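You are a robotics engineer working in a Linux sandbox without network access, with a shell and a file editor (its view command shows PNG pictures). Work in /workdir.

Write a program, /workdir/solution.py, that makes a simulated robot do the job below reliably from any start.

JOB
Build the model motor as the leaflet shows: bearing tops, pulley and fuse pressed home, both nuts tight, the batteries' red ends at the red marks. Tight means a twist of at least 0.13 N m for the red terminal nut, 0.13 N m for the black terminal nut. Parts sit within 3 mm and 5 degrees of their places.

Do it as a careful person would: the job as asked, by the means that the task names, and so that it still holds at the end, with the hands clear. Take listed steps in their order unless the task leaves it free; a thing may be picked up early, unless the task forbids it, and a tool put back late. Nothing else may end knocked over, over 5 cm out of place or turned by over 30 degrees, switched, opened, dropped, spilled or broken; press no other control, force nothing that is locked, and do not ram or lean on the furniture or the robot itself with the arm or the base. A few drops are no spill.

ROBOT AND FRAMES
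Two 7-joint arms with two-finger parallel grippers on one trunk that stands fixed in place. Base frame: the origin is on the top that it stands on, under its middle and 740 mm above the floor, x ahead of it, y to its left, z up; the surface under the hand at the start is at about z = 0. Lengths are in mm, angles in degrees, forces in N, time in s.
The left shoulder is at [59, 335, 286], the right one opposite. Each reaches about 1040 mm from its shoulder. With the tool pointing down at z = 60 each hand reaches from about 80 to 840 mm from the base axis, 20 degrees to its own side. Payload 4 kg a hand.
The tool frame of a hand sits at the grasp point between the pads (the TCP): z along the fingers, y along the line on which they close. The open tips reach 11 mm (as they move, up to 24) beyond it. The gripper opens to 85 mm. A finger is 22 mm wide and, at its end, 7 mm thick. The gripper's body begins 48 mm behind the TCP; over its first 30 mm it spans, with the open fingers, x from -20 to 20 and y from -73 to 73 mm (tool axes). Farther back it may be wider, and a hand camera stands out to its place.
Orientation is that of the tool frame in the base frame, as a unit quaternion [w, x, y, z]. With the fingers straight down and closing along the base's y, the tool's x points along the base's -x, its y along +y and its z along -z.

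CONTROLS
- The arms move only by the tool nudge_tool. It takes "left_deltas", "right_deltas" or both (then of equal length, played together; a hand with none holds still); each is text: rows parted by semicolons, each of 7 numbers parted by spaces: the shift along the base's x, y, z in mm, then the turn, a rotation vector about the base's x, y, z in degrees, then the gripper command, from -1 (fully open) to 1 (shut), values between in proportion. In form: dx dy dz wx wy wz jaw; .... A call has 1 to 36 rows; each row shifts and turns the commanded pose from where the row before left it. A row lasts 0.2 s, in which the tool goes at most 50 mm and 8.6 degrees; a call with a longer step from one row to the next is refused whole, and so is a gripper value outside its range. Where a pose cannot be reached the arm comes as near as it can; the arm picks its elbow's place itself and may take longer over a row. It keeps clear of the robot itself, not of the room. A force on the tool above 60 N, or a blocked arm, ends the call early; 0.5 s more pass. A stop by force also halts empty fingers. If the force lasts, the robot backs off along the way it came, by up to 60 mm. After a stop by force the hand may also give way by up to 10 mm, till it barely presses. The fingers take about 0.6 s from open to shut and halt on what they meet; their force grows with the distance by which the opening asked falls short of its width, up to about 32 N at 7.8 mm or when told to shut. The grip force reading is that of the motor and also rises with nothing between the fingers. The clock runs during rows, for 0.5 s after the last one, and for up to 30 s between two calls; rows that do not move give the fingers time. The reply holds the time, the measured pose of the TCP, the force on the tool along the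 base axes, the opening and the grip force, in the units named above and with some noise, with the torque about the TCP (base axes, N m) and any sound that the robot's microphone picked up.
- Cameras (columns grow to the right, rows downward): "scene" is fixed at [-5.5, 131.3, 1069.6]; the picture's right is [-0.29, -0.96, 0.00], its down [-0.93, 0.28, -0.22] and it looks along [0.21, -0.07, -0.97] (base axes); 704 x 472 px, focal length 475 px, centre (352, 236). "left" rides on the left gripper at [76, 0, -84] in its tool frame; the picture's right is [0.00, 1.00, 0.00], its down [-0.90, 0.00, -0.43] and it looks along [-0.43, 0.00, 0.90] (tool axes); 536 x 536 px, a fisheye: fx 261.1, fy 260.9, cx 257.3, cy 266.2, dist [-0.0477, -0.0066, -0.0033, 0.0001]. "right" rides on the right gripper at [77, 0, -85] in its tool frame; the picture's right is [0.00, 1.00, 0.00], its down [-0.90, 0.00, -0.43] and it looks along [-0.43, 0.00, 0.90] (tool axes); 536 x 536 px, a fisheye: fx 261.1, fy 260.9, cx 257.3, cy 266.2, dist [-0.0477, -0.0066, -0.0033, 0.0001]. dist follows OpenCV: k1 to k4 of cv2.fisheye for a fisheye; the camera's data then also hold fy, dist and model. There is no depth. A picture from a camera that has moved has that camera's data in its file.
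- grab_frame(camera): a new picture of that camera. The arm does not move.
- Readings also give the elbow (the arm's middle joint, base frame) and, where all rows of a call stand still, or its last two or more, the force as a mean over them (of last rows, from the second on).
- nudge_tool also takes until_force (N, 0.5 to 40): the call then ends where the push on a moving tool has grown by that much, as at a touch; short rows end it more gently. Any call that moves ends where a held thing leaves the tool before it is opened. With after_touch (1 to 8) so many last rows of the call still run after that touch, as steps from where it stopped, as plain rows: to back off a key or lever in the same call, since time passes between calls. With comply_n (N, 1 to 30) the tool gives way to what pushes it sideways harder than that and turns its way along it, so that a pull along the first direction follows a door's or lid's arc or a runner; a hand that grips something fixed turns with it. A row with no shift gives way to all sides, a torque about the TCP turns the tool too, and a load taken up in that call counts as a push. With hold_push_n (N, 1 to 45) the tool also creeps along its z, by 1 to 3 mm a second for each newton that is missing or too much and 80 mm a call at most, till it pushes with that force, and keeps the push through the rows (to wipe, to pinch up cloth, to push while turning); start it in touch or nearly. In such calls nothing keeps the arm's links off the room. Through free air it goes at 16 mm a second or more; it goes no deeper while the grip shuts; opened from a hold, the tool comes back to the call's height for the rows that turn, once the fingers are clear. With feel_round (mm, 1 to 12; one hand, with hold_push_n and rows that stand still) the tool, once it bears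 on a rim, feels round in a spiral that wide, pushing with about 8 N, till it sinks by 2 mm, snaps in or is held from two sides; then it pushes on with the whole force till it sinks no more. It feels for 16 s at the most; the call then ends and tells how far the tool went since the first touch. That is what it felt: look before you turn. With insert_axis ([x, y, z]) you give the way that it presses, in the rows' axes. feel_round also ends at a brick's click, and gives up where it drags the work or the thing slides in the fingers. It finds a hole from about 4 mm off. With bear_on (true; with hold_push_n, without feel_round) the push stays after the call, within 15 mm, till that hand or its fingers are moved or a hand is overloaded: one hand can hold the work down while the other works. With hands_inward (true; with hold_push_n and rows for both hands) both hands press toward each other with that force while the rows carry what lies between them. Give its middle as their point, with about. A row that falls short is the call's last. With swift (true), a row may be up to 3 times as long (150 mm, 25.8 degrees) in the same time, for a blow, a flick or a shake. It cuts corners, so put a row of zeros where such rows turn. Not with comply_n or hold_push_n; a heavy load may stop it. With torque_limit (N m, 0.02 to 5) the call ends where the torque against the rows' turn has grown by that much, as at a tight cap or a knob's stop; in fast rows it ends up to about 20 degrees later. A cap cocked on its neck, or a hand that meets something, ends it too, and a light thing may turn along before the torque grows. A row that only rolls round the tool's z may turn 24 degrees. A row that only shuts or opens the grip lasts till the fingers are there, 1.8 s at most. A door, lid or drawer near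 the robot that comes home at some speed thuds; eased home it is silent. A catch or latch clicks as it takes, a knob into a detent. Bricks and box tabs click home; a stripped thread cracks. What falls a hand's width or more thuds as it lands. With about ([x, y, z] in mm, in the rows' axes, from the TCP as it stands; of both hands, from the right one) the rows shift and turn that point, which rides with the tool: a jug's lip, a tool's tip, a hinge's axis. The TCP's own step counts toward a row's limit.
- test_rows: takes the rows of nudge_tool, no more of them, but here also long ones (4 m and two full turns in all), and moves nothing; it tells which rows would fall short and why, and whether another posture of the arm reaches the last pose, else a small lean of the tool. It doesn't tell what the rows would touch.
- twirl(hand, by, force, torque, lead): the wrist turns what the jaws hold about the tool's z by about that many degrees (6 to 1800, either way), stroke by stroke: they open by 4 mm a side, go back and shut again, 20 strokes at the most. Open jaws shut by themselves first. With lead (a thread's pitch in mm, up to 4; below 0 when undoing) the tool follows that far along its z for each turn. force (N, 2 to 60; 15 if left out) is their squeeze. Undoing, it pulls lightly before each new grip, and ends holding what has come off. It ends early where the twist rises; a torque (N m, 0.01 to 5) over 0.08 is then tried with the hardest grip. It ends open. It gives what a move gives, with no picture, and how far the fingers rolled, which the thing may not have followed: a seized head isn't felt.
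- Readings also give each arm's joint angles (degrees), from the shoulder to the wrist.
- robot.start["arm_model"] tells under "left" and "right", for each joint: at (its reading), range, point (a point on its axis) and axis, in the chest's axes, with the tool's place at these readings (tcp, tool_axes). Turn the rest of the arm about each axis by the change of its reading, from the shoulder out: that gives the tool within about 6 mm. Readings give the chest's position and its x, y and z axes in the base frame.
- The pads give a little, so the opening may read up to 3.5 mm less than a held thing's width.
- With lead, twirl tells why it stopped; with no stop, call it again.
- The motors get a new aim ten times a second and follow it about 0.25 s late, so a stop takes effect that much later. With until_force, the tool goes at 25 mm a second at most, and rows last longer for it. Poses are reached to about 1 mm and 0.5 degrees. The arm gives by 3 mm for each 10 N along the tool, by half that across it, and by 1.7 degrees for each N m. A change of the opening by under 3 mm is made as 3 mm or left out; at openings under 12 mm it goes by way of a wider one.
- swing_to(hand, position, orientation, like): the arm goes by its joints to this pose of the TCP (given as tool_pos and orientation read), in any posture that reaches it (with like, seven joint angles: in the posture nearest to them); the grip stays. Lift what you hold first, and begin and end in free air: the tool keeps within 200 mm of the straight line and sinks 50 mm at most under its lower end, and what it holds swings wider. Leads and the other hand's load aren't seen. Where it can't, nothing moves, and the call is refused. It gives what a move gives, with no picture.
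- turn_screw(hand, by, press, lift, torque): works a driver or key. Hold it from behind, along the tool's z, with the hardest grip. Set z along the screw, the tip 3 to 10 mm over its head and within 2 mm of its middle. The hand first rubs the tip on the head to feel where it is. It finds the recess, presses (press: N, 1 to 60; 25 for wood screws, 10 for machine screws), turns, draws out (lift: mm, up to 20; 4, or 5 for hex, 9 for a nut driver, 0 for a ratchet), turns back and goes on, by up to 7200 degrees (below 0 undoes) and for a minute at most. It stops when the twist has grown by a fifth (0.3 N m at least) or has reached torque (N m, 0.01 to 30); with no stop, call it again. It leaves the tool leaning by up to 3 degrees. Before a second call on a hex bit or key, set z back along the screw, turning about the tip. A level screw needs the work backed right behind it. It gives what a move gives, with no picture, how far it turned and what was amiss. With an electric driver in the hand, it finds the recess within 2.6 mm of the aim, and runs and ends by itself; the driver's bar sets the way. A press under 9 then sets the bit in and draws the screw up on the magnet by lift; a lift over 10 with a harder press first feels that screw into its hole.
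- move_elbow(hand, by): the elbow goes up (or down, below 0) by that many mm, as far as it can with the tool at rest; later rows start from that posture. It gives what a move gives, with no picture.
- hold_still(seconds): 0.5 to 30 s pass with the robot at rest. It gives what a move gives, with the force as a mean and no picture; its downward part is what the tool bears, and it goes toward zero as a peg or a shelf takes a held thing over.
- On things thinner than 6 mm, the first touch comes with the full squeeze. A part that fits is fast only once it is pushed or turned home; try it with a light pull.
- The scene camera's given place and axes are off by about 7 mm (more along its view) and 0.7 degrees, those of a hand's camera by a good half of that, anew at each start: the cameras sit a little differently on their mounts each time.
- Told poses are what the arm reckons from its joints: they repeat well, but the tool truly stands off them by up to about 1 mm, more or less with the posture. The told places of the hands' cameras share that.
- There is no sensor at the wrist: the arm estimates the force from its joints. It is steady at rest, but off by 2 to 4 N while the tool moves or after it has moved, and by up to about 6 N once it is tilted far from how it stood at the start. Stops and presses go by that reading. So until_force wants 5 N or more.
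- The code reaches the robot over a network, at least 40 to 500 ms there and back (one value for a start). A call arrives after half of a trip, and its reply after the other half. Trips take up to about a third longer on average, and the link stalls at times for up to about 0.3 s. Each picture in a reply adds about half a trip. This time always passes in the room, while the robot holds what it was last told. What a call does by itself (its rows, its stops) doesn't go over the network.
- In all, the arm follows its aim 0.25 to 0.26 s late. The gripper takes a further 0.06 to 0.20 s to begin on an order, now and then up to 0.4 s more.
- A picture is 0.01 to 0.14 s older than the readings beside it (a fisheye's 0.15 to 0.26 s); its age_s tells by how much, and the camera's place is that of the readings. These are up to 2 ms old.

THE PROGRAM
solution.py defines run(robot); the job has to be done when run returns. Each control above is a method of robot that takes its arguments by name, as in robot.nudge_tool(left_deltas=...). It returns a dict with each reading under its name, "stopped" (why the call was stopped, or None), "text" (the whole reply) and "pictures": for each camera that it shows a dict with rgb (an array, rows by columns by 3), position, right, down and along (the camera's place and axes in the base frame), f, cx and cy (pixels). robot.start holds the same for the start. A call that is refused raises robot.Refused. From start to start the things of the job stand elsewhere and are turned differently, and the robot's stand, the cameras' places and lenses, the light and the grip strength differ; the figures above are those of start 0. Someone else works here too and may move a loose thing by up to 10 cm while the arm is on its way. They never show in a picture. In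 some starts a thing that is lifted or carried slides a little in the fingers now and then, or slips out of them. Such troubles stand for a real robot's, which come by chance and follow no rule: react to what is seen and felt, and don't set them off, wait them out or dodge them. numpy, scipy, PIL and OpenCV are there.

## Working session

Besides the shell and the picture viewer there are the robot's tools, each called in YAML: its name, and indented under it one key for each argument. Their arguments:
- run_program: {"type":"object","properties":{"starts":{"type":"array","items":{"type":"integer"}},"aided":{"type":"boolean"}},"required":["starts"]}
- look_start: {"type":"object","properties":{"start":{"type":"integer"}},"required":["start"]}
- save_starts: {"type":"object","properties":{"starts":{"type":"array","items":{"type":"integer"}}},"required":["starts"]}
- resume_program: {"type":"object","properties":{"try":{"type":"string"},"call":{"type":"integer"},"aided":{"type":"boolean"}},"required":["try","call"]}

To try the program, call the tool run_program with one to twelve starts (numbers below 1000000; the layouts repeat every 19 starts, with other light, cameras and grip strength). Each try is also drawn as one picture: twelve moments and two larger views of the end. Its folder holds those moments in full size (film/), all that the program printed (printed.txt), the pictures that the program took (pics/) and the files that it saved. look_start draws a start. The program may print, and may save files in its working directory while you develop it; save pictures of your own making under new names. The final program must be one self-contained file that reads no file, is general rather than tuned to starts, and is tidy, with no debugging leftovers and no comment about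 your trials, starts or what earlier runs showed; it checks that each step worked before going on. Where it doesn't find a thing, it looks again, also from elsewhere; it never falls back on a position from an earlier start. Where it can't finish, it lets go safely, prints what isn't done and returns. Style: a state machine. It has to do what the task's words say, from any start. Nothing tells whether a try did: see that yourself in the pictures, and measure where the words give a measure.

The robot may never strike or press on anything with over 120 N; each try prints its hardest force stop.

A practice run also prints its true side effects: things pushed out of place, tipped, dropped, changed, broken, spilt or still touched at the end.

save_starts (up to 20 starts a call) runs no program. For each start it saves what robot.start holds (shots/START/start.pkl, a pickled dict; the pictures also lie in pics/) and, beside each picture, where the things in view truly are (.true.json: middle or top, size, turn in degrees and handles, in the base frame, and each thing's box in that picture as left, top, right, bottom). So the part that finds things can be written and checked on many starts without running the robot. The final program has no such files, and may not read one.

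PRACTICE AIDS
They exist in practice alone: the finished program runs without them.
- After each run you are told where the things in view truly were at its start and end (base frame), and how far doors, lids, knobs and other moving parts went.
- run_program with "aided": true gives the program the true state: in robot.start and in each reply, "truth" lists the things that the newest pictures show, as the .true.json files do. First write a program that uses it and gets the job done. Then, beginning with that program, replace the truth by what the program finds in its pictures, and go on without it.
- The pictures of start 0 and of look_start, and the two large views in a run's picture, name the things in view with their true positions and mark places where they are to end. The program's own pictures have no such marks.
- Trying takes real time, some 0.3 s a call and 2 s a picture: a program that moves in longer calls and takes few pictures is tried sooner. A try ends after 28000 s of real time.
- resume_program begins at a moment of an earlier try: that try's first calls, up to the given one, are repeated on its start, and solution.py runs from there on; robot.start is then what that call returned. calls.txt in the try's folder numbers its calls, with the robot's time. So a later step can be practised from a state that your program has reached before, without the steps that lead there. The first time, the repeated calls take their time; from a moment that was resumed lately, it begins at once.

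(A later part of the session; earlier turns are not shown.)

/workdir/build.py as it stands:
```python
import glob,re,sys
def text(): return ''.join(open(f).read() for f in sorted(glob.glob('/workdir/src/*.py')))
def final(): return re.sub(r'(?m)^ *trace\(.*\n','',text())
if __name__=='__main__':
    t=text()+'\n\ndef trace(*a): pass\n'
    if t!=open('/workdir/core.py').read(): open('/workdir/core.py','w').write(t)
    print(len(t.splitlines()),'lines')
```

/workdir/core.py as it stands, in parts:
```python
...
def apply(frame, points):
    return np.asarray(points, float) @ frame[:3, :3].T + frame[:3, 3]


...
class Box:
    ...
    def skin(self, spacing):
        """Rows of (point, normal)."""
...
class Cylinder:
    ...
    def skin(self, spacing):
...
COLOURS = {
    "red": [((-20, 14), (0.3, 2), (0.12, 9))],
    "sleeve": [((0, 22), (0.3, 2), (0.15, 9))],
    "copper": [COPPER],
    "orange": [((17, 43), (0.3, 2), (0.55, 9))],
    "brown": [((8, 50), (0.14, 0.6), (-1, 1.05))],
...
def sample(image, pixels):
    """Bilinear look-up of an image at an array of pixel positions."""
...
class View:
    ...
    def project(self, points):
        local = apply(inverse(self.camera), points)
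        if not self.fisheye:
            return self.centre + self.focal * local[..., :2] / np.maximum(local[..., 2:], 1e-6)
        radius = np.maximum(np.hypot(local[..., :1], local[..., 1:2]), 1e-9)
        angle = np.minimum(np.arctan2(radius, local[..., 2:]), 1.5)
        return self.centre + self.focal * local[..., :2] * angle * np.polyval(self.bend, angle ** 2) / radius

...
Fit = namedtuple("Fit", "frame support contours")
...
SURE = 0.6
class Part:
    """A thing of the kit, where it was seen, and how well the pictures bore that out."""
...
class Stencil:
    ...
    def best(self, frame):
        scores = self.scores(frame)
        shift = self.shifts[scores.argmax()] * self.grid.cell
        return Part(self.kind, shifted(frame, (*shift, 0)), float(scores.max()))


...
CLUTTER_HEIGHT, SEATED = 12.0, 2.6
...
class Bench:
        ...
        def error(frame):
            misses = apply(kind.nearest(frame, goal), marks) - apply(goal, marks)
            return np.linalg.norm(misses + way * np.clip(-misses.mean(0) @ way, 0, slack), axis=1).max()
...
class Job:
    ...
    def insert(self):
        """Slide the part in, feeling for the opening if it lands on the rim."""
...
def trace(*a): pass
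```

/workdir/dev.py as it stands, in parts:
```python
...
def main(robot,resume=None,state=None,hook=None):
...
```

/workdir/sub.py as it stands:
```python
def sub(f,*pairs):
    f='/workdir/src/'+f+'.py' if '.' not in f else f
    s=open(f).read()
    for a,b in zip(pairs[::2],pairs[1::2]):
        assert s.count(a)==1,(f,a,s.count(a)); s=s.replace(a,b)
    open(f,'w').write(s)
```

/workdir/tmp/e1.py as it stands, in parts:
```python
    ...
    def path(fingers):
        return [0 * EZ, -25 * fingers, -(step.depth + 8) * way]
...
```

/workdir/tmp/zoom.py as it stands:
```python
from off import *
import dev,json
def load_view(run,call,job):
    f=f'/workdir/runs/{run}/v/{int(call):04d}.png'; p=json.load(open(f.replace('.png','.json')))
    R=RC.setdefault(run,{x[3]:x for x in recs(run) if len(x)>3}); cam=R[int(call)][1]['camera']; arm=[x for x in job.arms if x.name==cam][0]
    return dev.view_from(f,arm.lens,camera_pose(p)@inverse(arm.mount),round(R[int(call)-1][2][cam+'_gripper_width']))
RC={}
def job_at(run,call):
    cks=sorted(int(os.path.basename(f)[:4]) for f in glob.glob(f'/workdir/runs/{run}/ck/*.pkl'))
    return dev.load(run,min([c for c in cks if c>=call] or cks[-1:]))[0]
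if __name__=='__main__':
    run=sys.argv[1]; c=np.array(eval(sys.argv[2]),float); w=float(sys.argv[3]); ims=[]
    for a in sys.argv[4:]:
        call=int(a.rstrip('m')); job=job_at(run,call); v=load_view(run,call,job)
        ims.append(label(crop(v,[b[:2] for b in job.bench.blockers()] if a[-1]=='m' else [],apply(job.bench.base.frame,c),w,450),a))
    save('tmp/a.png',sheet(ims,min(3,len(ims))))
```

```bash
cd /workdir && cat src/g_arm.py src/h_room.py
```

```text
# ---------------------------------------------------------------------------
# The hands and arms
# ---------------------------------------------------------------------------

class Trouble(Exception):
    """A move or a check has failed; the state machine decides what to do about it."""


class Refusal(Trouble):
    """The robot would not make a move, and nothing has moved."""


class Overreach(Trouble):
    """The arm could not follow a move to its end."""


FULL_OPENING = 85.0
PAD_LENGTH, PAD_HALF_WIDTH = 37.5, 11.0
TOUCH, PRESS = 6.0, 28.0
TIGHT, PITCH = 0.19, 1.0
NOTHING = np.zeros((0, 3))

# Spheres (x, y, z, radius) that hold a hand and its wrist, in the tool frame.
HAND_SPHERES = np.array(
    [(0, s * y, z, r) for s in BOTH for y, z, r in ((18, 8, 22), (38, -30, 28), (48, -70, 28))]
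    + [(0, 0, -80, 42), (-44, 0, -105, 28), (82, 0, -100, 32), (58, 20, -160, 36), (58, -20, -160, 36)]
    + [(0, 0, z, 48) for z in (-130, -175, -220, -265, -310)], float)


def fingertip(width):
    """How far the fingertips reach beyond the TCP at a given opening."""
    return np.sqrt(55 ** 2 - ((width - 13) / 2) ** 2) - 30.9


@lru_cache(None)
def hand_boxes(width):
    """Low and high corners of the boxes that hold the half of a hand on the tool's +y side."""
    tip, y = fingertip(width), width / 2
    return np.array([
        [(-11, y, tip - PAD_LENGTH), (11, y + 7.5, tip)],
        [(-11, y, tip - 40), (11, y + 13, tip - 7)],
        [(-14, y, tip - 55), (14, y + 20, tip - 38)],
        [(-14.5, y, tip - 60), (14.5, y + 32, tip - 44)],
        [(-20, y, -50), (20, y / 2 + 51, tip - 56)],
        [(-21, 0, -97), (21, 75, -48)],
        [(-42, 0, -190), (42, 44, -94)],
        [(-61, 0, -130), (-30, 23, -78)],
        [(40, 0, -132), (108, 25, -73)],
        [(35, 0, -192), (92, 48, -122)]])


@lru_cache(None)
def hand_shape(width):
    """The part of a hand that its own camera sees."""
    return Shape([Box((a[0], b[0]), (s * a[1], s * b[1]), (a[2], b[2]), "hand")
                  for a, b in hand_boxes(width)[:6] for s in BOTH])


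@lru_cache(None)
def hand_corners(width):
    half = np.vstack([corners(*box) for box in hand_boxes(width)])
    return np.vstack([half, half * (1, -1, 1)])


def hand_clearance(tool, width, points):
    """The least distance between the hand and any of the points."""
    local = apply(inverse(tool), points)
    local[:, 1] = np.abs(local[:, 1])
    least = np.inf
    for low, high in hand_boxes(width):
        out = np.maximum(low - local, local - high)
        least = min(least, np.maximum(np.maximum(out[:, 0], out[:, 1]), out[:, 2]).min(initial=np.inf))
    return least


def finger_ends(width, back=0.0):
    """Points across both fingers, a distance back from their tips."""
    return np.array([(x, side * (width / 2 + y), fingertip(width) - back)
                     for x in (-9, 0, 9) for y in (1, 6) for side in BOTH])


def overlap(tool, width, points):
    """How far the pads reach over the faces of a part of that width, given by points on it."""
    x, y, z = apply(inverse(tool), points).T
    return fingertip(width) - z[(np.abs(x) < PAD_HALF_WIDTH) & (np.abs(y) > width / 2 - 1.5)].min(initial=np.inf)


def tool_pose(reply, name):
    w, *vector = reply[name + "_orientation"]
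    return pose(reply[name + "_tool_pos"], Rotation.from_quat([*vector, w]).as_matrix())


class Arm:
    """One arm with its hand and camera: its latest readings and its plain moves."""

    def __init__(self, robot, name, sounds):
        start = robot.start
        chest = pose(start["chest position"], Rotation.from_matrix(np.array(start["chest axes"]).T).as_matrix())
        self.robot, self.name, self.lens, self.sounds = robot, name, Lens(), sounds
        self.kinematics = Kinematics(start["arm_model"][name], chest)
        self.side = np.sign(self.kinematics.shoulder[1])
        self.mount = inverse(tool_pose(start, name)) @ camera_pose(start["pictures"][name])
        self.jaw = -1.0
        self.load, self.calibrated = NOTHING, False
        self.read(start)

    def read(self, reply):
        self.tool = tool_pose(reply, self.name)
        self.joints = np.array(reply[self.name + "_joint angles"], float)
        self.width = float(reply[self.name + "_gripper_width"])
        self.sounds += [sound.strip() for sound in str(reply.get("heard") or "").split(",") if sound]
        trace('read', reply)
        return reply

    def call(self, control, **arguments):
        try:
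            return self.read(getattr(self.robot, control)(**arguments))
        except self.robot.Refused as refusal:
            raise Refusal(f"{control} was refused: {refusal}") from None

    def spheres(self, joints):
        """Centres, for each row of joint angles, and radii of spheres that hold the arm and hand."""
        tools, points, _ = self.kinematics.forward(joints)
        hand = HAND_SPHERES[:, :3] @ tools[:, :3, :3].transpose(0, 2, 1) + tools[:, None, :3, 3]
        links = [points[:, a, None] + np.linspace(0.25, 1, 5)[:, None] * (points[:, b] - points[:, a])[:, None]
                 for a, b in ((5, 3), (3, 1))]
        return np.concatenate([hand, *links], 1), np.r_[HAND_SPHERES[:, 3], np.full(10, 55.0)]

    def lowest(self, tool):
        """Height of the lowest point of the hand and its load."""
        return apply(tool, np.vstack([hand_corners(30), self.load]))[:, 2].min()

    def nudge(self, steps, **options):
        """Play rows of six numbers each, with the grip as it is."""
        rows = "; ".join(" ".join(f"{v:.3f}" for v in (*step, self.jaw)) for step in steps)
        return self.call("nudge_tool", **{self.name + "_deltas": rows}, **options)

    def steps_to(self, goal, pace, start=None):
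        start = self.tool if start is None else start
        distance, angle = gap(start, goal)
        count = int(min(max(distance / pace + 0.8, angle / 7 + 1), 34))
        return [np.r_[goal[:3, 3] - start[:3, 3], rotvec(goal[:3, :3] @ start[:3, :3].T)] / count] * count

    def slide(self, goal, pace=24.0):
        """Go straight to a pose through free air."""
        reply = self.nudge(self.steps_to(goal, pace))
        if not reply["stopped"] and 1.5 < gap(self.tool, goal)[0] < 12:
            reply = self.nudge(self.steps_to(goal, pace))
        self.check_arrival(reply, goal)

    def check_arrival(self, reply, goal):
        distance, angle = gap(self.tool, goal)
        if reply["stopped"]:
            raise Trouble(f"the {self.name} arm was {reply['stopped']}")
        if distance > 6 or angle > 4:
            raise Overreach(f"the {self.name} arm fell {distance:.0f} mm short")

    def probe(self, goal, pace=1.2, force=TOUCH):
        """Go slowly toward a pose; tells whether something was touched on the way."""
        return self.nudge(self.steps_to(goal, pace), until_force=force)["stopped"] is not None

    def swing(self, goal, joints):
        x, y, z, w = Rotation.from_matrix(goal[:3, :3]).as_quat()
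        reply = self.call("swing_to", hand=self.name, position=goal[:3, 3].tolist(),
                          orientation=[float(v) for v in (w, x, y, z)], like=joints.tolist())
        self.check_arrival(reply, goal)

    def open_to(self, width):
        jaw = float(np.clip(1 - 2 * width / FULL_OPENING, -1, 1))
        if jaw != self.jaw:
            self.jaw = jaw
            self.nudge([np.zeros(6)])

    def twirl(self, angle):
        """Screw a nut down by an angle; tells how far the fingers rolled and whether it resisted."""
        reply = self.call("twirl", hand=self.name, by=angle, force=15, torque=TIGHT, lead=PITCH)
        trace('twirl', reply.get("fingers rolled"), reply["stopped"], self.tool[:3, 3], self.width)
        self.jaw = 1 - 2 * self.width / FULL_OPENING
        return abs(reply.get("fingers rolled", 0.0)), "torque asked" in str(reply["stopped"])

    def look(self):
        self.call("hold_still", seconds=0.5)
        picture = self.robot.grab_frame(camera=self.name)["pictures"][self.name]
        self.tool = camera_pose(picture) @ inverse(self.mount)
        return View(picture, self.lens, [(hand_shape(round(self.width)), self.tool, 1.0)])


# ---------------------------------------------------------------------------
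# Finding postures and ways that keep clear of the room
# ---------------------------------------------------------------------------

SWIVELS = np.array([0, 20, -20, 40, -40, 65, -65])
TRAVEL_HEIGHT, OWN_SPACE = 115.0, 570.0
LEAFLET_HALF, LEAFLET_LEAN = 210.0, 24.0
MAST = np.array([(-0.2 * z, 0, z, 55 if z < 100 else 27) for z in range(20, 700, 45)], float)
SIGHT = turn(EY, -12) @ EZ


class Room:
    """The large obstacles: the table, the leaflet, the camera mast and the arms themselves."""

    def __init__(self, arms):
        self.arms = arms
        self.leaflet, self.leaflet_half = pose((445, 0, 0), turn(EY, LEAFLET_LEAN)), 1000.0
        self.sides, self.back = [-OWN_SPACE, OWN_SPACE], 620.0
        pedestals = [(*arm.kinematics.shoulder[:2], z, 50) for arm in arms for z in range(0, 300, 35)]
        self.fixed = np.vstack([MAST, pedestals])
        self.unreached = {arm: np.zeros((0, 7)) for arm in arms}

    def measure(self, views):
        """Find the table's edges and the leaflet's foot in the pictures."""
        grid = Grid((80, -1000), (760, 1000), 4)
        table, weights = grid.mosaic(views, 0, lambda v: v.likeness("table"))
        plain = cv2.morphologyEx(((table > 0.6) & (weights > 1e-3)).astype(np.uint8), cv2.MORPH_OPEN, np.ones((3, 3)))
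        ys, xs = grid.places[0, plain.sum(0) > 12, 1], grid.places[plain.sum(1) > 12, 0, 0]
        if len(xs) and len(ys):
            self.sides = [min(ys[0] + 15, -OWN_SPACE), max(ys[-1] - 15, OWN_SPACE)]
            self.back = max(xs[-1] - 15, self.back)
        paper = grid.mosaic(views, 0, lambda v: v.likeness("cream"))[0] - table
        best, kernel = 0.6, Grid((-80, -260), (80, 260), grid.cell)
        for yaw in range(-12, 13):
            across, along, _ = np.moveaxis(kernel.points(0) @ turn(EZ, yaw), 2, 0)
            sheet = (across > 0) & (across < 20) & (np.abs(along) < LEAFLET_HALF)
            around = (np.abs(across) < 20) & (np.abs(along) < LEAFLET_HALF + 30) & ~sheet
            match = cv2.filter2D(paper, -1, sheet / sheet.sum() - around / around.sum())
            match[(grid.places[..., 0] < 400) | (grid.places[..., 0] > self.back - 60)] = 0
            if match.max() > best:
                best, foot = match.max(), grid.points(0).reshape(-1, 3)[match.argmax()]
                self.leaflet = pose(foot, turn(EZ, yaw) @ turn(EY, LEAFLET_LEAN))
                self.leaflet_half = LEAFLET_HALF + 15

    def leeway(self, points):
        """How far points are from the leaflet and the walls."""
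        local = apply(inverse(self.leaflet), points)
        leaflet = np.maximum(-local[..., 0], np.abs(local[..., 1]) - self.leaflet_half)
        walls_apart = np.minimum(points[..., 1] - self.sides[0], self.sides[1] - points[..., 1])
        return np.minimum(np.minimum(leaflet, walls_apart), self.back - points[..., 0])

    def other(self, arm):
        return self.arms[1 - self.arms.index(arm)]

    @lru_cache(None)
    def parked(self, arm):
        """Tool pose and joint angles of an arm that waits at its side."""
        out = OWN_SPACE - 100 - abs(arm.kinematics.shoulder[1])
        place = arm.kinematics.shoulder * (1, 1, 0) + (np.sqrt(300 ** 2 - out ** 2), out * arm.side, 330)
        tool = pose(place, downward(180))
        return tool, arm.kinematics.postures(tool, 0)[0]

    def clearance(self, arm, joints, other_joints=None):
        """For each row of joint angles, the least distance to the large obstacles."""
        other = self.other(arm)
        centres, radii = arm.spheres(joints)
        theirs, their_radii = other.spheres(self.parked(other)[1] if other_joints is None else other_joints)
        least = np.minimum((self.leeway(centres) - radii).min(1), (centres[:, 13:, 2] - radii[13:] - 40).min(1))
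        for mine, balls in ((slice(None, -5), self.fixed), (slice(None), np.column_stack([theirs[0], their_radii]))):
            distances = cdist(centres[:, mine].reshape(-1, 3), balls[:, :3]) - balls[:, 3]
            least = np.minimum(least, (distances.min(1).reshape(len(centres), -1) - radii[mine]).min(1))
        return least

    def strain(self, arm, joints, other_joints=None):
        """A cost for postures near a joint's limit, a straight wrist or an obstacle, behind the mast,
        or like one to which no way was found; inf if unusable."""
        slack = arm.kinematics.slack(joints).min(1)
        clear = self.clearance(arm, joints, other_joints)
        cost = (2 * np.maximum(1 - slack / 15, 0) + np.maximum(1 - clear / 40, 0) * 2
                + np.maximum(1 - np.abs(joints[:, [1, 5]]).max(1) / 25, 0)
                + np.maximum(1 - np.abs(joints[:, 5]) / 15, 0) * 0.7 + np.maximum(1 - joints[:, 3] / 45, 0) * 4
                + np.maximum(joints[:, 0] - 105, 0) / 10
                + 4 * (cdist(joints, self.unreached[arm], "chebyshev") < 30).sum(1))
        return np.where((slack > 3) & (clear > 6), cost, np.inf)

    def raised(self, arm, tool):
        return shifted(tool, EZ * max(TRAVEL_HEIGHT - arm.lowest(tool), 0))

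    def postures(self, arm, tools, other_joints=None):
        """For each tool pose the best joint angles and their cost; the way up from it counts too."""
        highs = np.repeat([self.raised(arm, tool) for tool in tools], len(SWIVELS), 0)
        swivels = np.tile(SWIVELS, len(tools))
        joints = arm.kinematics.postures(np.repeat(tools, len(SWIVELS), 0), swivels)
        cost = np.full(len(joints), np.inf)
        good = np.flatnonzero(np.isfinite(joints).all(1))
        if len(good):
            cost[good] = self.strain(arm, joints[good], other_joints) + np.abs(swivels[good]) / 90
            good = np.flatnonzero(np.isfinite(cost))
        if len(good):
            high, error = arm.kinematics.follow(joints[good], highs[good], 4)
            cost[good] += np.where(error < 1, 0.3 * self.strain(arm, high, other_joints), np.inf)
        best = cost.reshape(len(tools), -1).argmin(1) + np.arange(len(tools)) * len(SWIVELS)
        return joints[best], cost[best]

    def can_back(self, arm, joints, tool, distance):
        """Whether the arm, in about this posture, reaches a pose and one further back along the fingers."""
        joints, error = arm.kinematics.follow([joints, joints], [tool, backed(tool, distance)], 4)
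        return error.max() < 1 and np.isfinite(self.strain(arm, joints)).all()

    def swing_is_clear(self, arm, start, end):
        path = np.linspace(start, end, 25)
        tools = arm.kinematics.forward(path)[0]
        places = tools[:, :3, 3]
        clear = self.clearance(arm, path, self.other(arm).joints)
        at_ends = clear[[0, -1]].min()
        return (min(arm.lowest(tool) for tool in tools) > TRAVEL_HEIGHT - 15
                and clear.min() > min(18, at_ends - 0.3 * abs(at_ends) - 1)
                and places[:, 2].min() > places[[0, -1], 2].min() - 40
                and np.linalg.norm(places - np.linspace(places[0], places[-1], 25), axis=1).max() < 180)

    def ways(self, arm, start, end):
        """Chains of postures that lead from start to end, the shorter ones first."""
        yield [end]
        tools = arm.kinematics.forward([start, end])[0]
        middle = arm.kinematics.forward((start + end) / 2)[0][0]
        places = [middle[:3, 3], tools[:, :3, 3].mean(0), *tools[:, :3, 3],
                  arm.kinematics.shoulder + (280, -60 * arm.side, -80)]
        for rise, place, rotation in itertools.product((40, 120, 220), places, (middle, tools[0], tools[1])):
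            via, cost = self.postures(arm, [pose(place + EZ * rise, rotation[:3, :3])], self.other(arm).joints)
            if np.isfinite(cost[0]):
                yield [via[0], end]
        chance, folded = np.random.default_rng(0), np.array([0, -1, 0, 1, 0, 0, 0])
        for spread in np.linspace(5, 40, 400):
            vias = np.linspace(start, end, 6)[[1, 4]] + spread * (chance.normal(size=(2, 7)) + folded)
            if (self.strain(arm, vias, self.other(arm).joints) < 1.5).all():
                yield [*vias, end]

    def swing(self, arm, joints):
        """Swing from where the arm is in free air to a posture in free air."""
        refusals = 0
        for way in self.ways(arm, arm.joints, joints):
            if refusals < 6 and all(self.swing_is_clear(arm, a, b) for a, b in zip([arm.joints] + way, way)):
                try:
                    for via in way:
                        arm.swing(arm.kinematics.forward(via)[0][0], via)
                    return
                except Refusal:
                    refusals += 1
        self.unreached[arm] = np.vstack([self.unreached[arm], joints])
        raise Refusal(f"there is no free way for the {arm.name} arm")

    def rise(self, arm):
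        """Lift a hand to the travel height; where its joints give out, the tool is turned more upright."""
        for share in (0, 0.4, 1):
            with suppress(Overreach):
                if arm.lowest(arm.tool) < TRAVEL_HEIGHT - 2:
                    upright = pose(arm.tool[:3, 3], axes(arm.tool[:3, 1], -EZ))
                    arm.slide(self.raised(arm, between(arm.tool, upright, share)))
                return
        raise Trouble(f"the {arm.name} hand cannot be lifted")

    def is_parked(self, arm):
        return gap(arm.tool, self.parked(arm)[0])[0] < 10

    def park(self, arm):
        if not self.is_parked(arm):
            self.rise(arm)
            self.swing(arm, self.parked(arm)[1])

    def travel(self, arm, tool, joints, alone=True):
        """Up, across and down to a tool pose, with the other arm out of the way."""
        if alone:
            self.park(self.other(arm))
        self.rise(arm)
        self.swing(arm, arm.kinematics.follow(joints, self.raised(arm, tool), 5)[0][0])
        if arm.lowest(tool) < TRAVEL_HEIGHT - 2:
            arm.slide(tool)

    def viewpoints(self, arm, point, distance, rotations):
        """(cost, tool pose, joint angles) for each way to look at a point, the cheapest first."""
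        tools = [pose(point - rotation @ (distance * SIGHT + arm.mount[:3, 3]), rotation) for rotation in rotations]
        joints, costs = self.postures(arm, tools)
        found = [(cost + np.abs(q - arm.joints).max() / 150 + slope(-tool[:3, :3] @ SIGHT) / 20, tool, q)
                 for cost, tool, q in zip(costs, tools, joints) if np.isfinite(cost)]
        return sorted(found, key=lambda entry: entry[0])
```

```bash
cd /workdir && cat src/j_grasp.py; cat dev.py
```

```text
# ---------------------------------------------------------------------------
# Choosing a grasp that suits both the place where a part lies and the place where it goes
# ---------------------------------------------------------------------------

# A bearing is one orientation of the tool in a part's frame, with many places for the TCP.
Bearing = namedtuple("Bearing", "rotation width places costs")
Stand = namedtuple("Stand", "frame opening joints")
Plan = namedtuple("Plan", "cost arm grasp width pick place")

HOVER, STEEPEST, AMPLE = 45.0, 68.0, 6.0


def clearances(rotation, places, width, points):
    """The hand's distance from the points, up to AMPLE, for TCP places in the plane between its pads."""
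    local, shifts = (points - places[0]) @ rotation, (places - places[0]) @ rotation
    x, y, z = local[:, 0], np.abs(local[:, 1]), local[:, 2]
    (x0, _, z0), (x1, _, z1) = shifts.min(0) - AMPLE, shifts.max(0) + AMPLE
    least = np.full(len(places), AMPLE)
    for low, high in hand_boxes(round(2 * width) / 2):
        near = ((z < high[2] + z1) & (z > low[2] + z0) & (y > low[1] - AMPLE) & (y < high[1] + AMPLE)
                & (x < high[0] + x1) & (x > low[0] + x0))
        if near.any():
            middle, half = (low + high) / 2, (high - low) / 2
            out = np.maximum(np.abs(x[near] - middle[0] - shifts[:, :1]) - half[0],
                             np.abs(z[near] - middle[2] - shifts[:, 2:]) - half[2])
            least = np.minimum(least, np.maximum(out, np.abs(y[near] - middle[1]) - half[1]).min(1))
    return least


@lru_cache(None)
def bearings(kind):
    """The ways to hold a part, costed by how firm each is."""
    found, centre = [], kind.shape.skin[0].mean(0)
    for (axis, *bounds), sign, angle in itertools.product(kind.grips, BOTH, np.arange(0, 360, 7.5)):
        low, high = np.array(bounds, float).T
        middle, width = (low + high) / 2, high[axis] - low[axis]
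        face = np.array(list(itertools.product(
            *([middle[k]] if k == axis else ticks(low[k], high[k], (high - low).max() / 20) for k in range(3)))))
        y = sign * np.eye(3)[axis]
        rotation = axes(y, turn(y, angle) @ np.roll(y, 1))
        x, _, z = ((face - middle) @ rotation).T
        offset, depth = (a.reshape(-1, 1) for a in np.meshgrid(
            np.linspace(-1, 1, 17) * (x.max() + 7), np.geomspace(2.6, min(np.ptp(z) + 8, 22), 16)))
        inside = np.minimum(PAD_HALF_WIDTH - np.abs(x - offset), z.min() + depth - z)
        share = (inside > 0) / np.maximum((inside > 0).sum(1, keepdims=True), 1)
        touch = share @ face
        spread = np.sqrt(np.maximum(share @ (face ** 2).sum(1) - (touch ** 2).sum(1), 0))
        deepest = ((z.min() + depth - z) * (inside > 0)).max(1)
        costs = ((2.5 + 0.12 * np.linalg.norm((touch - centre)[:, :2], axis=1)) / (spread + 0.5)
                 + 0.025 * np.abs(share @ x - offset[:, 0]) + np.maximum(6 - inside.max(1), 0) / 8
                 + 1.5 * np.maximum(1 - deepest / 16, 0) ** 2 + 0.002 * depth[:, 0] + max(width - 60, 0) / 40)
        places = middle + np.hstack([offset, 0 * offset, z.min() + depth - fingertip(width)]) @ rotation.T
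        usable = (inside.max(1) > 2) & (clearances(rotation, places, width + 2, kind.shape.cloud) > 0)
        if usable.any():
            found.append(Bearing(rotation, width, places[usable], costs[usable]))
    return found


class Station:
    """One end of a carry: the frames that the part may have there, and what is in the way.

    path lists where the open hand is on its way there, each as a distance back along its fingers
    and a shift; coaxial asks for a tool that stands on the part's upright axis."""

    def __init__(self, room, frames, floor, points, clutter, plays, path, coaxial=False):
        self.room, self.frames, self.floor, self.coaxial = room, np.array(frames), floor, coaxial
        self.points, self.clutter, self.plays, self.path = points, clutter, plays, path

    def leaning(self, bearing):
        """For each frame, a cost for a tool that does not point straight down; inf if it leans too far."""
        camera_side, closing, fingers = (self.frames[:, 2, :3] @ bearing.rotation).T
        lean = np.degrees(np.arccos(np.clip(-fingers, -1, 1)))
        cost = 0.8 * (lean / 45) ** 2 + lean / 300 + 4 * np.abs(closing) + 0.3 * np.maximum(-camera_side, 0)
        return np.where((lean < (3 if self.coaxial else STEEPEST)) & (np.abs(closing) < 0.45), cost, np.inf)

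    def nearness(self, frame, bearing):
        """For each place of a bearing, a cost for nearness to other things, and the best opening."""
        rotation, places = frame[:3, :3] @ bearing.rotation, apply(frame, bearing.places)
        lowest = (hand_corners(bearing.width) @ rotation[2]).min() + places[:, 2] - self.floor
        usable = (lowest > 0.6) & ((np.hypot(*bearing.places[:, :2].T) < 0.5) | (not self.coaxial))
        shut = clearances(rotation, places, bearing.width, self.points)
        swept = np.vstack([self.points] + [self.points + back * rotation[:, 2] - shift for back, shift in self.path])
        openings, costs = np.minimum(bearing.width + np.array(self.plays), FULL_OPENING), []
        for rank, opening in enumerate(openings):
            clear = np.minimum(shut, clearances(rotation, places, opening, swept))
            low = np.minimum(*(clearances(rotation, places, w, self.clutter) for w in (bearing.width, opening)))
            cost = (1.2 * (1 - clear / AMPLE) ** 2 + 1.5 * np.clip(1 - low / 2, 0, 2.5)
                    + 0.1 * np.maximum(2.5 - lowest, 0) + 0.15 * rank)
            costs.append(np.where(usable & (clear > 0.6), cost, np.inf))
        return np.min(costs, 0), openings[np.argmin(costs, 0)]

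    def stands(self, bearing, arms, limit):
        """For each arm: the least cost at each place of a bearing, and the stand that gives it."""
        leaning = self.leaning(bearing)
        frames, leaning = self.frames[leaning < limit], leaning[leaning < limit]
        tools = frames @ pose(bearing.places[bearing.costs.argmin()], bearing.rotation)
        known, result = {}, {}
        for arm in arms if len(frames) else []:
            joints, strain = self.room.postures(arm, tools)
            least = leaning + 0.5 * strain
            costs, stands = np.full(len(bearing.costs), np.inf), np.full(len(bearing.costs), None)
            for i in np.argsort(least):
                if least[i] >= min(limit, (costs + bearing.costs - bearing.costs.min()).min() + 0.2):
                    break
                if i not in known:
                    known[i] = self.nearness(frames[i], bearing)
                for k in np.flatnonzero(least[i] + known[i][0] < costs):
                    costs[k], stands[k] = least[i] + known[i][0][k], Stand(frames[i], known[i][1][k], joints[i])
            if np.isfinite(costs).any():
                result[arm] = costs, stands
        return result


def plan_carry(kind, source, target, arms, limit=np.inf):
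    """The cheapest plan to take a part from one station to another, or None."""
    options = [(b.costs.min(), source.leaning(b).min(), target.leaning(b).min(), b) for b in bearings(kind)]
    best = None
    for hold, lean_here, lean_there, bearing in sorted(options, key=lambda option: sum(option[:3])):
        if hold + lean_here + lean_there >= limit:
            break
        there = target.stands(bearing, arms, limit - hold - lean_here)
        for arm, (costs, picks) in source.stands(bearing, list(there), limit - hold - lean_there).items():
            total = bearing.costs + costs + there[arm][0]
            k = total.argmin()
            grasp, ends = pose(bearing.places[k], bearing.rotation), (picks[k], there[arm][1][k])
            if total[k] < limit and all(source.room.can_back(arm, end.joints, end.frame @ grasp, back)
                                        for end, back in zip(ends, (HOVER, 15))):
                best, limit = Plan(total[k], arm, grasp, bearing.width, *ends), total[k] - 0.02
    return best


def pick_station(bench, part, clutter=NOTHING):
    """Where a part lies: the hand comes straight down, then along its fingers."""
    path = [(HOVER / 2, 0), (HOVER, 0), (HOVER, 30 * EZ)]
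    return Station(bench.room, part.kind.variants(part.frame), max(part.kind.foot(part.frame), 0),
                   np.vstack([bench.obstacles(part.middle, 230, part), part.bumps]), clutter, (14, 8), path)


def seat_station(bench, step, part):
    """Where a part goes on the motor: it comes along the step's way, and the hand leaves backward."""
    way, goal = bench.way(step), bench.goal(step)
    path = [(25, 0), (0, -(step.depth + 8) * way)]
    return Station(bench.room, step.kind.spins(shifted(goal, -step.drop * way)), 2.0,
                   bench.obstacles(goal[:3, 3], 230, part), NOTHING, (7,), path, step.finish == "tighten")


def table_station(bench, part, frames, floor=0.5):
    """A free spot where a part may be set down in one of the given frames."""
    spot = apply(frames[0], part.kind.shape.middle)
    return Station(bench.room, frames, floor, bench.obstacles(spot, 230, part), NOTHING, (10,), [(HOVER, 0)])


def lying(kind, rest, spot):
    """The frames of a part that rests on a spot, turned any way."""
    frames = []
    for alike in kind.alike:
        if all(slope((rest @ alike[:3, :3])[2], frame[2, :3]) > 1 for frame in frames):
            frames += [kind.resting(turn(EZ, yaw) @ rest, spot) @ alike for yaw in range(0, 360, 15)]
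    return frames


def layings(bench, part):
    """Lists of frames for a part on free spots: as it may be stood, and as it lies now."""
    kind, square = part.kind, part.kind.steadied(part.frame, 40)
    rests = list(kind.stands)
    if square is not None and all(gap(kind.nearest(frame, square), square)[1] > 20
                                  for rest in rests for frame in lying(kind, rest, (0, 0, 0))):
        rests.append(square[:3, :3])
    return [lying(kind, rest, spot) for rest, spot in itertools.product(rests, bench.free_spots(part))]


def stops(bench, part, target, limit):
    """Stations on the table from which a part can be carried to a target, with the cost of that."""
    kind = part.kind
    for frames in layings(bench, part):
        for _ in range(2):
            plan = frames and plan_carry(kind, table_station(bench, part, frames), target, bench.room.arms, limit)
            if not plan:
                break
            apart = np.array([gap(kind.nearest(frame, plan.pick.frame), plan.pick.frame)[1] for frame in frames])
            trace('stop', np.round(frames[0][2, :3]), np.round(frames[0][:2, 3]), round(plan.cost, 2))
            yield plan.cost, table_station(bench, part, list(itertools.compress(frames, apart < 5)))
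            frames = list(itertools.compress(frames, apart > 20))


def plan_route(bench, part, source, seat, toll):
    """The first carry on a part's cheapest way to its seat, and whether it ends there.

    The part may be set down on the table up to twice, at a toll, to be taken anew. If even so
    there is no way, any carry to a free spot will do for a start."""
    def risk(cost):
        return share * cost + 1.5 * max(cost - 5.5, 0)

    targets, best, least = [(0.0, seat)], None, np.inf
    for share, enough in ((1.0, 3.2), (0.6, 5.6), (0.6, np.inf)):
        for ahead, target in targets:
            plan = plan_carry(part.kind, source, target, bench.room.arms, (least - ahead) / share)
            trace('first', round(ahead, 2), plan and round(plan.cost, 2))
            if plan is not None and ahead + risk(plan.cost) < least:
                best, least = (plan, target is seat), ahead + risk(plan.cost) - 0.1
        if least < np.inf and best[0].cost < enough or enough == np.inf:
            break
        targets = sorted(((ahead + risk(cost) + toll, stop) for ahead, target in targets[:1]
                          for cost, stop in stops(bench, part, target, (least - ahead - toll - 0.3) / share)),
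                         key=lambda entry: entry[0])
    if least < np.inf:
        return best
    plans = (plan_carry(part.kind, source, table_station(bench, part, frames), bench.room.arms)
             for frames in layings(bench, part))
    return next(filter(None, plans), None), False
import sys,pickle,time,json,os,glob,traceback,io,zlib
import numpy as np
class Rec:
    """robot wrapper that records every call"""
    def __init__(s,robot,n=0):
        s._r=robot; s.start=robot.start; s.Refused=robot.Refused; s.n=n; s.f=open('log.txt','w'); s.rec=open('rec.pkl','wb'); s.t0=time.time(); s.last=robot.start
        pickle.dump(('start',{},robot.start),s.rec)
    def log(s,*a):
        with np.printoptions(suppress=True,precision=2,legacy='1.25'): print(f'[{s.n} {time.time()-s.t0:.0f}s]',*a,file=s.f,flush=True)
    def __getattr__(s,name):
        if name.startswith('_'): raise AttributeError(name)
        def f(**k):
            try: r=getattr(s._r,name)(**k)
            except s.Refused as e:
                s.log('REFUSED',name,e); pickle.dump((name,k,('refused',str(e))),s.rec); raise
            s.n+=1
            q=r
            if r.get('pictures'): q=dict(r,pictures={c:dict(p,rgb=None) for c,p in r['pictures'].items()})
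            pickle.dump((name,k,q,s.n),s.rec); s.rec.flush(); s.last=r
            return r
        return f
def kinds():
    import core
    return {k.name:k for k in vars(core).values() if isinstance(k,core.Kind)}
class Pk(pickle.Pickler):
    def persistent_id(s,o):
        import core
        if isinstance(o,Rec): return ('robot',)
        if isinstance(o,core.Kind): return ('kind',o.name)
        if isinstance(o,core.Step): return ('step',o.name)
        if isinstance(o,core.View): return ('view',o.file,o.lens,o.blockers[0][1],o.width)
def view_from(file,lens,tool,width):
    import core,cv2
    p=json.load(open(file.replace('.png','.json'))); p['rgb']=cv2.imread(file)[:,:,::-1]
    v=core.View(p,lens,[(core.hand_shape(width),tool,1.0)]); v.file=file; v.width=width; return v
class Un(pickle.Unpickler):
    def persistent_load(s,p):
        import core
        if p[0]=='robot': return s.robot
        if p[0]=='kind': return kinds()[p[1]]
        if p[0]=='step': return core.STEP[p[1]]
        if p[1] not in s.cache: s.cache[p[1]]=view_from(*p[1:])
        return s.cache[p[1]]
def load(run,call,robot=None):
    u=Un(open(sorted(glob.glob(f'/workdir/runs/{run}/ck/{call:04d}_*.pkl'))[0],'rb')); u.robot=robot; u.cache={}; job,name=u.load()
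    if not hasattr(job.room,'unreached'): job.room.unreached={a:np.zeros((0,7)) for a in job.arms}
    return job,name
def nearest(r,kind,point):
    from truth import KEY
    name={'bearing post':'post','brush holder':'holder','bearing top':'top'}.get(kind.name,kind.name)
    ts=[t for t in r.last.get('truth',[]) if KEY.get(t['name'])==name]
    return min(ts,key=lambda t:np.linalg.norm(point-t['centre']),default=None)
def main(robot,resume=None,state=None,hook=None):
    import core
    r=Rec(robot,resume[1] if resume else 0); os.makedirs('ck',exist_ok=True); os.makedirs('v',exist_ok=True); count=[0]
    look=core.Arm.look
    def look2(arm):
        import cv2
        v=look(arm); v.width=round(arm.width); v.file=os.path.abspath(f'v/{r.n:04d}.png'); p=r.last['pictures'][arm.name]
        cv2.imwrite(v.file,np.ascontiguousarray(p['rgb'][:,:,::-1])); json.dump({k:np.asarray(x).tolist() for k,x in p.items() if k!='rgb'},open(v.file.replace('.png','.json'),'w')); return v
    core.Arm.look=look2
    def trace(*a):
        if a[0]=='state':
            job,st=a[1:]; count[0]+=1
            Pk(open(f'ck/{r.n:04d}_{count[0]:03d}.pkl','wb')).dump((job,st.__name__)); r.log('==',st.__name__,job.step and job.step.name)
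            if hook: hook(job,st,r)
        elif a[0]=='read':
            if a[1].get('heard'): r.log('HEARD',a[1]['heard'])
        elif a[0]=='part':
            t=nearest(r,a[1].kind,a[1].middle)
            if t: r.log('  T part err',np.round(a[1].middle-t['centre'],1),'tilt',t['tilt'],round(core.slope(a[1].frame[:3,2])))
        elif a[0]=='inhand':
            job=a[1]; arm=job.plan.arm; k=job.part.kind; m=core.apply(job.held,k.shape.middle); t=nearest(r,k,core.apply(arm.tool,m))
            if t: r.log('  T inhand',np.round(core.apply(core.inverse(arm.tool),t['centre'])-m,1),'tilt',t['tilt'],round(core.slope((arm.tool@job.held)[:3,2])))
        elif a[0]=='aim': pass
        else: r.log(*a)
    core.trace=trace
    try:
        if resume:
            job,name=load(*resume,r)
            for arm in job.arms: arm.read(robot.start) if arm.name+'_tool_pos' in robot.start else None
            st=state(job,r) if state else getattr(job,name)
        else: job=core.Job(r); st=job.survey
        job.run(st)
    except StopIteration: r.log('stopped by hook')
    except Exception: r.log(traceback.format_exc()); print('EXCEPTION')
def records(run):
    f=open(glob.glob(f'/workdir/runs/{run}*/rec.pkl')[0],'rb'); out=[]
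    while True:
        try: out.append(pickle.load(f))
        except (EOFError,pickle.UnpicklingError): return out
```

```bash
cd /workdir && cat > tmp/e12.py <<'EOF'
import sys; sys.path.insert(0,'/workdir')
from sub import sub
sub('d_view',
'''    support = (np.minimum(2 * weights, expected) * np.exp(-misses ** 2)).sum() / (expected.sum() + 3)
    return Fit(frame, float(support), contours)
''',
'''    support = (np.minimum(2 * weights, expected) * np.exp(-misses ** 2)).sum() / (expected.sum() + 3)
    return Fit(frame, float(support), contours)


def is_borne_out(found):
    """Whether a fit has enough of its edges, and its faces show the colours that they should."""
    likeness = [sample(c.view.likeness(name), c.view.project(apply(found.frame, c.skin[c.skin_colour == name])))
                for c in found.contours for name in set(c.skin_colour) & set(COLOURS)]
    trace('colour', likeness and round(float(np.concatenate(likeness).mean()), 2), round(found.support, 2))
    return found.support > 0.42 and bool(likeness) and np.concatenate(likeness).mean() > 0.2
''')
sub('i_bench',
"seated = best.support > 0.35 and error(best.frame) < SEATED",
"seated = is_borne_out(best) and error(best.frame) < SEATED")
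sub('k_job',
"        if found.support > 0.45:\n            bench.loose.append(Part(step.kind, found.frame, SURE))",
"        if is_borne_out(found):\n            bench.loose.append(Part(step.kind, found.frame, SURE))")
EOF
python tmp/e12.py && python build.py && ./lg 026_start71 740 800 | cut -c1-200 | head -80
```

```text
2542 lines
741 refind (0.79, ([312.5, 337.2, 9.5]), ([1.9, 6.9]), 5.3)
741 == pick fuse
745 touched [-1.5 0.3 0.2] 7.71 4.88
747 closed 18.8 18.8 [-0.1 -0.1 0.2]
749 grasp 0.56 [ 0.64 -0.34 -0.01]
755 hold 0.53 0.37 0.34 0.33 0.20 0.21 0.41 -0.2
758 hold 0.67 0.49 0.29 0.35 0.03 0.33 0.31 -0.2
759 lined [ 0.34 -0.38 -0.54]
762 hold 0.78 0.36 0.14 0.01 -0.2
762 short 6.4 of 7.2 [ 0.23 -0.86]
765 hold 0.03 0.21 0.15 4.1
765 short -4.0 of 7.2 [-0.27 -4.35]
768 == verify fuse
779 check fuse [(0.42, 1.1), (0.51, 5.5), (0.38, 1.3)] [ 0.3 -1. -0. ]
779 == press fuse
787 pressed False -10.97
789 TROUBLE the fingertips met nothing
791 == take_stock fuse
791 stock [] []
791 == press fuse
798 pressed False -11.40
800 TROUBLE the fingertips met nothing
```

```bash
cd /workdir && ls runs/026_start71/ck | grep -E '^07[4-6]' && cat > solution.py <<'EOF'
import sys; sys.path[:0]=['/workdir','/workdir/tmp']; import dev
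def run(robot): dev.main(robot, resume=('026_start71',756))
EOF
ls runs | tail -8
```

```text
0741_134.pkl
0750_135.pkl
0756_136.pkl
0768_137.pkl
026_start65
026_start68
026_start69
026_start70
026_start71
026_start73
027_start71
028_start71
```

resume_program:
  try: "026_start71"
  call: 756
  aided: true

```text
start 71: the program ran to its end; ended at 2261 s after 269 calls; force stops 0; side effects: none; picture: runs/029_start71/film.png
truly, at the start (base frame, mm): motor base middle [279.0, -8.0, 34.0], turned -14.0 degrees; steel yoke middle [392.0, 183.0, 28.0], turned -33.0 degrees; red magnet middle [405.0, 265.0, 20.0], turned -90.0 degrees; blue magnet middle [429.0, 323.0, 20.0], turned -117.0 degrees; bearing post middle [322.0, 242.0, 31.0], turned 114.0 degrees; bearing post middle [331.0, -202.0, 31.0], turned -68.0 degrees; wound armature middle [393.0, -282.0, 29.0], turned -97.0 degrees; brush holder middle [233.0, -210.0, 29.0], turned -90.0 degrees; brush holder middle [361.0, -398.0, 24.0], turned 115.0 degrees; fat green battery middle [14.0, 193.0, 13.0], turned 26.0 degrees; fat green battery middle [59.0, 126.0, 13.0], turned 174.0 degrees; bearing top middle [261.0, 209.0, 11.0], turned 173.0 degrees; bearing top middle [297.0, -262.0, 11.0], turned -90.0 degrees; orange pulley middle [325.0, -335.0, 12.0], turned -90.0 degrees; red terminal nut middle [243.0, -360.0, 12.0], turned 156.0 degrees; black terminal nut middle [195.0, -309.0, 12.0], turned -67.0 degrees
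truly, at the end (base frame, mm): motor base middle [281.0, -4.0, 34.0], turned -12.0 degrees; steel yoke middle [263.0, 26.0, 37.0], turned 169.0 degrees; red magnet middle [268.0, 54.0, 58.0], turned 169.0 degrees; blue magnet middle [257.0, -1.0, 58.0], turned 168.0 degrees; bearing post middle [225.0, 34.0, 41.0], turned -12.0 degrees; bearing post middle [347.0, 10.0, 41.0], turned -11.0 degrees; wound armature middle [293.0, 20.0, 58.0], turned -18.0 degrees; brush holder middle [312.0, -10.0, 38.0], turned 167.0 degrees; brush holder middle [322.0, 41.0, 38.0], turned -11.0 degrees; fat green battery middle [204.0, -39.0, 27.0], turned -12.0 degrees; fat green battery middle [265.0, -52.0, 27.0], turned -12.0 degrees; bearing top middle [225.0, 34.0, 68.0], turned -11.0 degrees; bearing top middle [347.0, 10.0, 68.0], turned -11.0 degrees; orange pulley middle [365.0, 6.0, 58.0], turned 78.0 degrees; red terminal nut middle [324.0, 51.0, 69.0], turned 162.0 degrees; black terminal nut middle [310.0, -20.0, 69.0], turned -52.0 degrees
rear post: the part is not in its seat
Not done: rear post
```

```bash
cd /workdir && cut -c1-190 runs/029_start71/log.txt | grep -v -E 'first|stop |steady|T part|T inhand' | head -150
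```

```text
[756 0s] == insert fuse
[758 2s] hold 0.65 0.49 0.27 0.34 0.04 0.33 0.32 -0.1
[758 2s] base 0.51 [ 0.52 -0.76  0.22] 0.7
[759 3s] lined [ 0.53 -0.46 -0.45]
[761 5s] short 6.3 of 6.6 [0.01 0.04]
[761 5s] plug (0, 0) [0.02 0.04 6.25]
[764 7s] short 6.1 of 6.6 [0.71 0.84]
[764 7s] plug (0, 1.3) [0.54 0.97 6.05]
[767 10s] short 6.4 of 6.6 [ 0.01 -1.06]
[767 10s] plug (0, -1.3) [ 0.25 -1.04  6.35]
[770 13s] short 6.3 of 6.6 [0.11 0.34]
[770 13s] plug (0, 0.3) [0.06 0.35 6.25]
[773 16s] short 4.7 of 6.6 [0.51 2.14]
[773 16s] plug (0, 2.4) [0.08 2.2  4.65]
[774 20s] HEARD snap
[776 21s] == verify fuse
[787 27s] base 0.57 [-0.54  0.28 -0.6 ] 0.1
[787 27s] check fuse [(0.71, 0.1), (0.73, 0.3), (0.69, 1.7)] [ 0.  -0.1  0. ]
[787 27s] colour 0.79 0.71
[787 27s] == choose fuse
[787 33s] == sight rear battery
[794 41s] refind (0.69, array([ 15.5, 193.8,  10. ]), array([4.3, 0.7]), -2.9)
[794 41s] == prepare rear battery
[794 43s] plan right 1.88 26.0 40 [0, 0] [-0.   0.  19.3] 
[794 43s] == approach rear battery
[800 47s] refind (0.74, array([ 15.3, 193.6,  10.7]), array([2.5, 0.2]), -2.3)
[800 47s] == pick rear battery
[804 49s] closed 25.6 26.0 [-0.3 -0.4 -0. ]
[806 50s] grasp 0.79 [-0.55 -0.    0.01]
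[807 51s] == carry rear battery
[811 54s] hold 0.78 0.78 0.21 0.17 0.15 0.17 0.17 0.1
[811 54s] base 0.67 [-0.92  0.2  -0.13] -0.1
[812 55s] == insert rear battery
[814 56s] hold 0.69 0.68 0.06 0.09 0.11 0.24 0.25 0.0
[814 56s] base 0.63 [0.04 0.34 0.72] 0.7
[815 57s] lined [-0.25  0.3  -0.71]
[816 58s] short 2.8 of 8.4 [ 0.15 -0.18]
[818 59s] == verify rear battery
[829 65s] base 0.76 [ 0.33 -0.27 -0.65] -0.0
[829 65s] check rear battery [(0.82, 1.4), (0.82, 1.5), (0.82, 1.5)] [-0.9  1.1 -0. ]
[829 66s] colour 0.84 0.82
[829 66s] == choose rear battery
[829 72s] == sight front battery
[834 80s] refind (0.62, array([ 57.6, 126.2,   9.4]), array([4.4, 0.3]), -3.8)
[834 80s] == prepare front battery
[834 86s] plan right 3.12 26.0 40 [7, 9] [ 2.9  0.  21.9] 
[834 86s] == approach front battery
[840 90s] refind (0.79, array([ 58.1, 125.7,  11.6]), array([1.3, 0.5]), -1.5)
[840 90s] == pick front battery
[844 92s] closed 25.6 26.0 [-0.3 -0.7 -0.8]
[846 94s] grasp 0.74 [-1.06  0.07  0.01]
[847 94s] == carry front battery
[851 101s] hold 0.61 0.62 0.13 0.11 0.15 0.14 0.10 0.1
[851 101s] base 0.65 [-0.15 -0.02 -0.08] -0.1
[852 102s] == insert front battery
[854 103s] hold 0.66 0.64 0.59 0.15 0.09 0.07 0.08 0.0
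[854 103s] base 0.8 [0.3  0.26 0.63] 0.5
[855 104s] lined [-0.62  0.45  0.09]
[856 104s] short 1.4 of 8.4 [ 0.04 -0.75]
[858 106s] == verify front battery
[869 112s] base 0.77 [-0.14 -0.37 -0.72] -0.2
[869 112s] check front battery [(0.64, 1.6), (0.65, 1.7), (0.64, 1.7)] [ 0.2  1.4 -0.1]
[869 112s] colour 0.85 0.64
[869 112s] == choose front battery
[869 112s] == inspect None
[882 123s] base 0.7 [0.19 0.15 0.27] 0.1
[882 123s] check yoke [(0.61, 1.0), (0.59, 3.7), (0.53, 6.6)] [ 0.5 -0.7  0. ]
[882 123s] colour 0.81 0.61
[882 123s] check red magnet [(0.81, 0.3), (0.83, 0.8), (0.81, 0.8)] [ 0.2 -0.7  0.1]
[882 123s] colour 0.92 0.81
[882 124s] check blue magnet [(0.7, 0.4), (0.73, 1.0), (0.72, 1.0)] [ 0.3 -0.4  0.2]
[882 124s] colour 0.84 0.7
[882 124s] check rear post [(0.71, 0.3), (0.73, 1.3), (0.73, 1.4)] [ 0.  -0.2  0. ]
[882 124s] colour 0.1 0.71
[888 129s] base 0.75 [-0.21  0.32  0.24] 0.3
[888 129s] check rear post [(0.54, 1.2), (0.62, 3.0), (0.6, 7.2)] [ 0.5 -0.6  0. ]
[888 129s] colour 0.0 0.54
[894 133s] base 0.74 [ 0.03 -0.07 -0.09] 0.2
[894 133s] check rear post [(0.52, 0.6), (0.56, 1.5), (0.57, 12.1)] [0.3 0.1 0. ]
[894 133s] colour 0.0 0.52
[894 133s] colour 0.0 0.52
[894 133s] TROUBLE the part is not in its seat
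[894 133s] == recover rear post
[894 133s] == take_stock rear post
[894 133s] stock [] ['bearing post']
[908 141s] stock [] ['bearing post']
[924 150s] stock [] ['bearing post']
[941 162s] stock [] ['bearing post']
[959 171s] stock [] ['bearing post']
[970 177s] stock [] ['bearing post']
[982 184s] stock [] ['bearing post']
[993 190s] stock [] ['bearing post']
[1010 200s] stock [] ['bearing post']
[1023 208s] stock [] ['bearing post']
[1023 208s] == choose rear post
[1023 208s] == finish rear post
```

```bash
cd /workdir && ls runs/029_start71/v | tr '\n' ' ' | cut -c1-600; cat tmp/zb.py | head -30; ./py tmp/zb.py 110 029_start71 -62,26,35 872 875 879 882 885 888 891 894
```

```text
0758.json 0758.png 0782.json 0782.png 0787.json 0787.png 0794.json 0794.png 0800.json 0800.png 0806.json 0806.png 0811.json 0811.png 0814.json 0814.png 0824.json 0824.png 0829.json 0829.png 0834.json 0834.png 0840.json 0840.png 0846.json 0846.png 0851.json 0851.png 0854.json 0854.png 0864.json 0864.png 0869.json 0869.png 0873.json 0873.png 0876.json 0876.png 0879.json 0879.png 0882.json 0882.png 0885.json 0885.png 0888.json 0888.png 0891.json 0891.png 0894.json 0894.png 0898.json 0898.png 0903.json 0903.png 0908.json 0908.png 0913.json 0913.png 0918.json 0918.png 0924.json 0924.png 0929.json 0
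# zoom at base-frame points: width run x,y,z calls...
from off import *
sys.path.insert(0,'/workdir/tmp')
from zoom import load_view,job_at
w=float(sys.argv[1]); run=sys.argv[2]; c=np.array(eval(sys.argv[3]),float); ims=[]
for a in sys.argv[4:]:
    m=a[-1]=='m'; call=int(a.rstrip('m')); job=job_at(run,call); v=load_view(run,call,job)
    ims.append(label(crop(v,[b[:2] for b in job.bench.blockers()] if m else [],apply(job.bench.base.frame,c),w,280),a))
save('tmp/a.png',sheet(ims,min(5,len(ims))))Traceback (most recent call last):
  File "/workdir/tmp/zb.py", line 7, in <module>
    m=a[-1]=='m'; call=int(a.rstrip('m')); job=job_at(run,call); v=load_view(run,call,job)
                                                                   ~~~~~~~~~^^^^^^^^^^^^^^
  File "/workdir/tmp/zoom.py", line 4, in load_view
    f=f'/workdir/runs/{run}/v/{int(call):04d}.png'; p=json.load(open(f.replace('.png','.json')))
                                                                ~~~~^^^^^^^^^^^^^^^^^^^^^^^^^^^
FileNotFoundError: [Errno 2] No such file or directory: '/workdir/runs/029_start71/v/0872.json'
```

```bash
cd /workdir && ./py tmp/zb.py 110 029_start71 -62,26,35 873 876 879 882 885 888 891 894
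```

```text
(no output)
```

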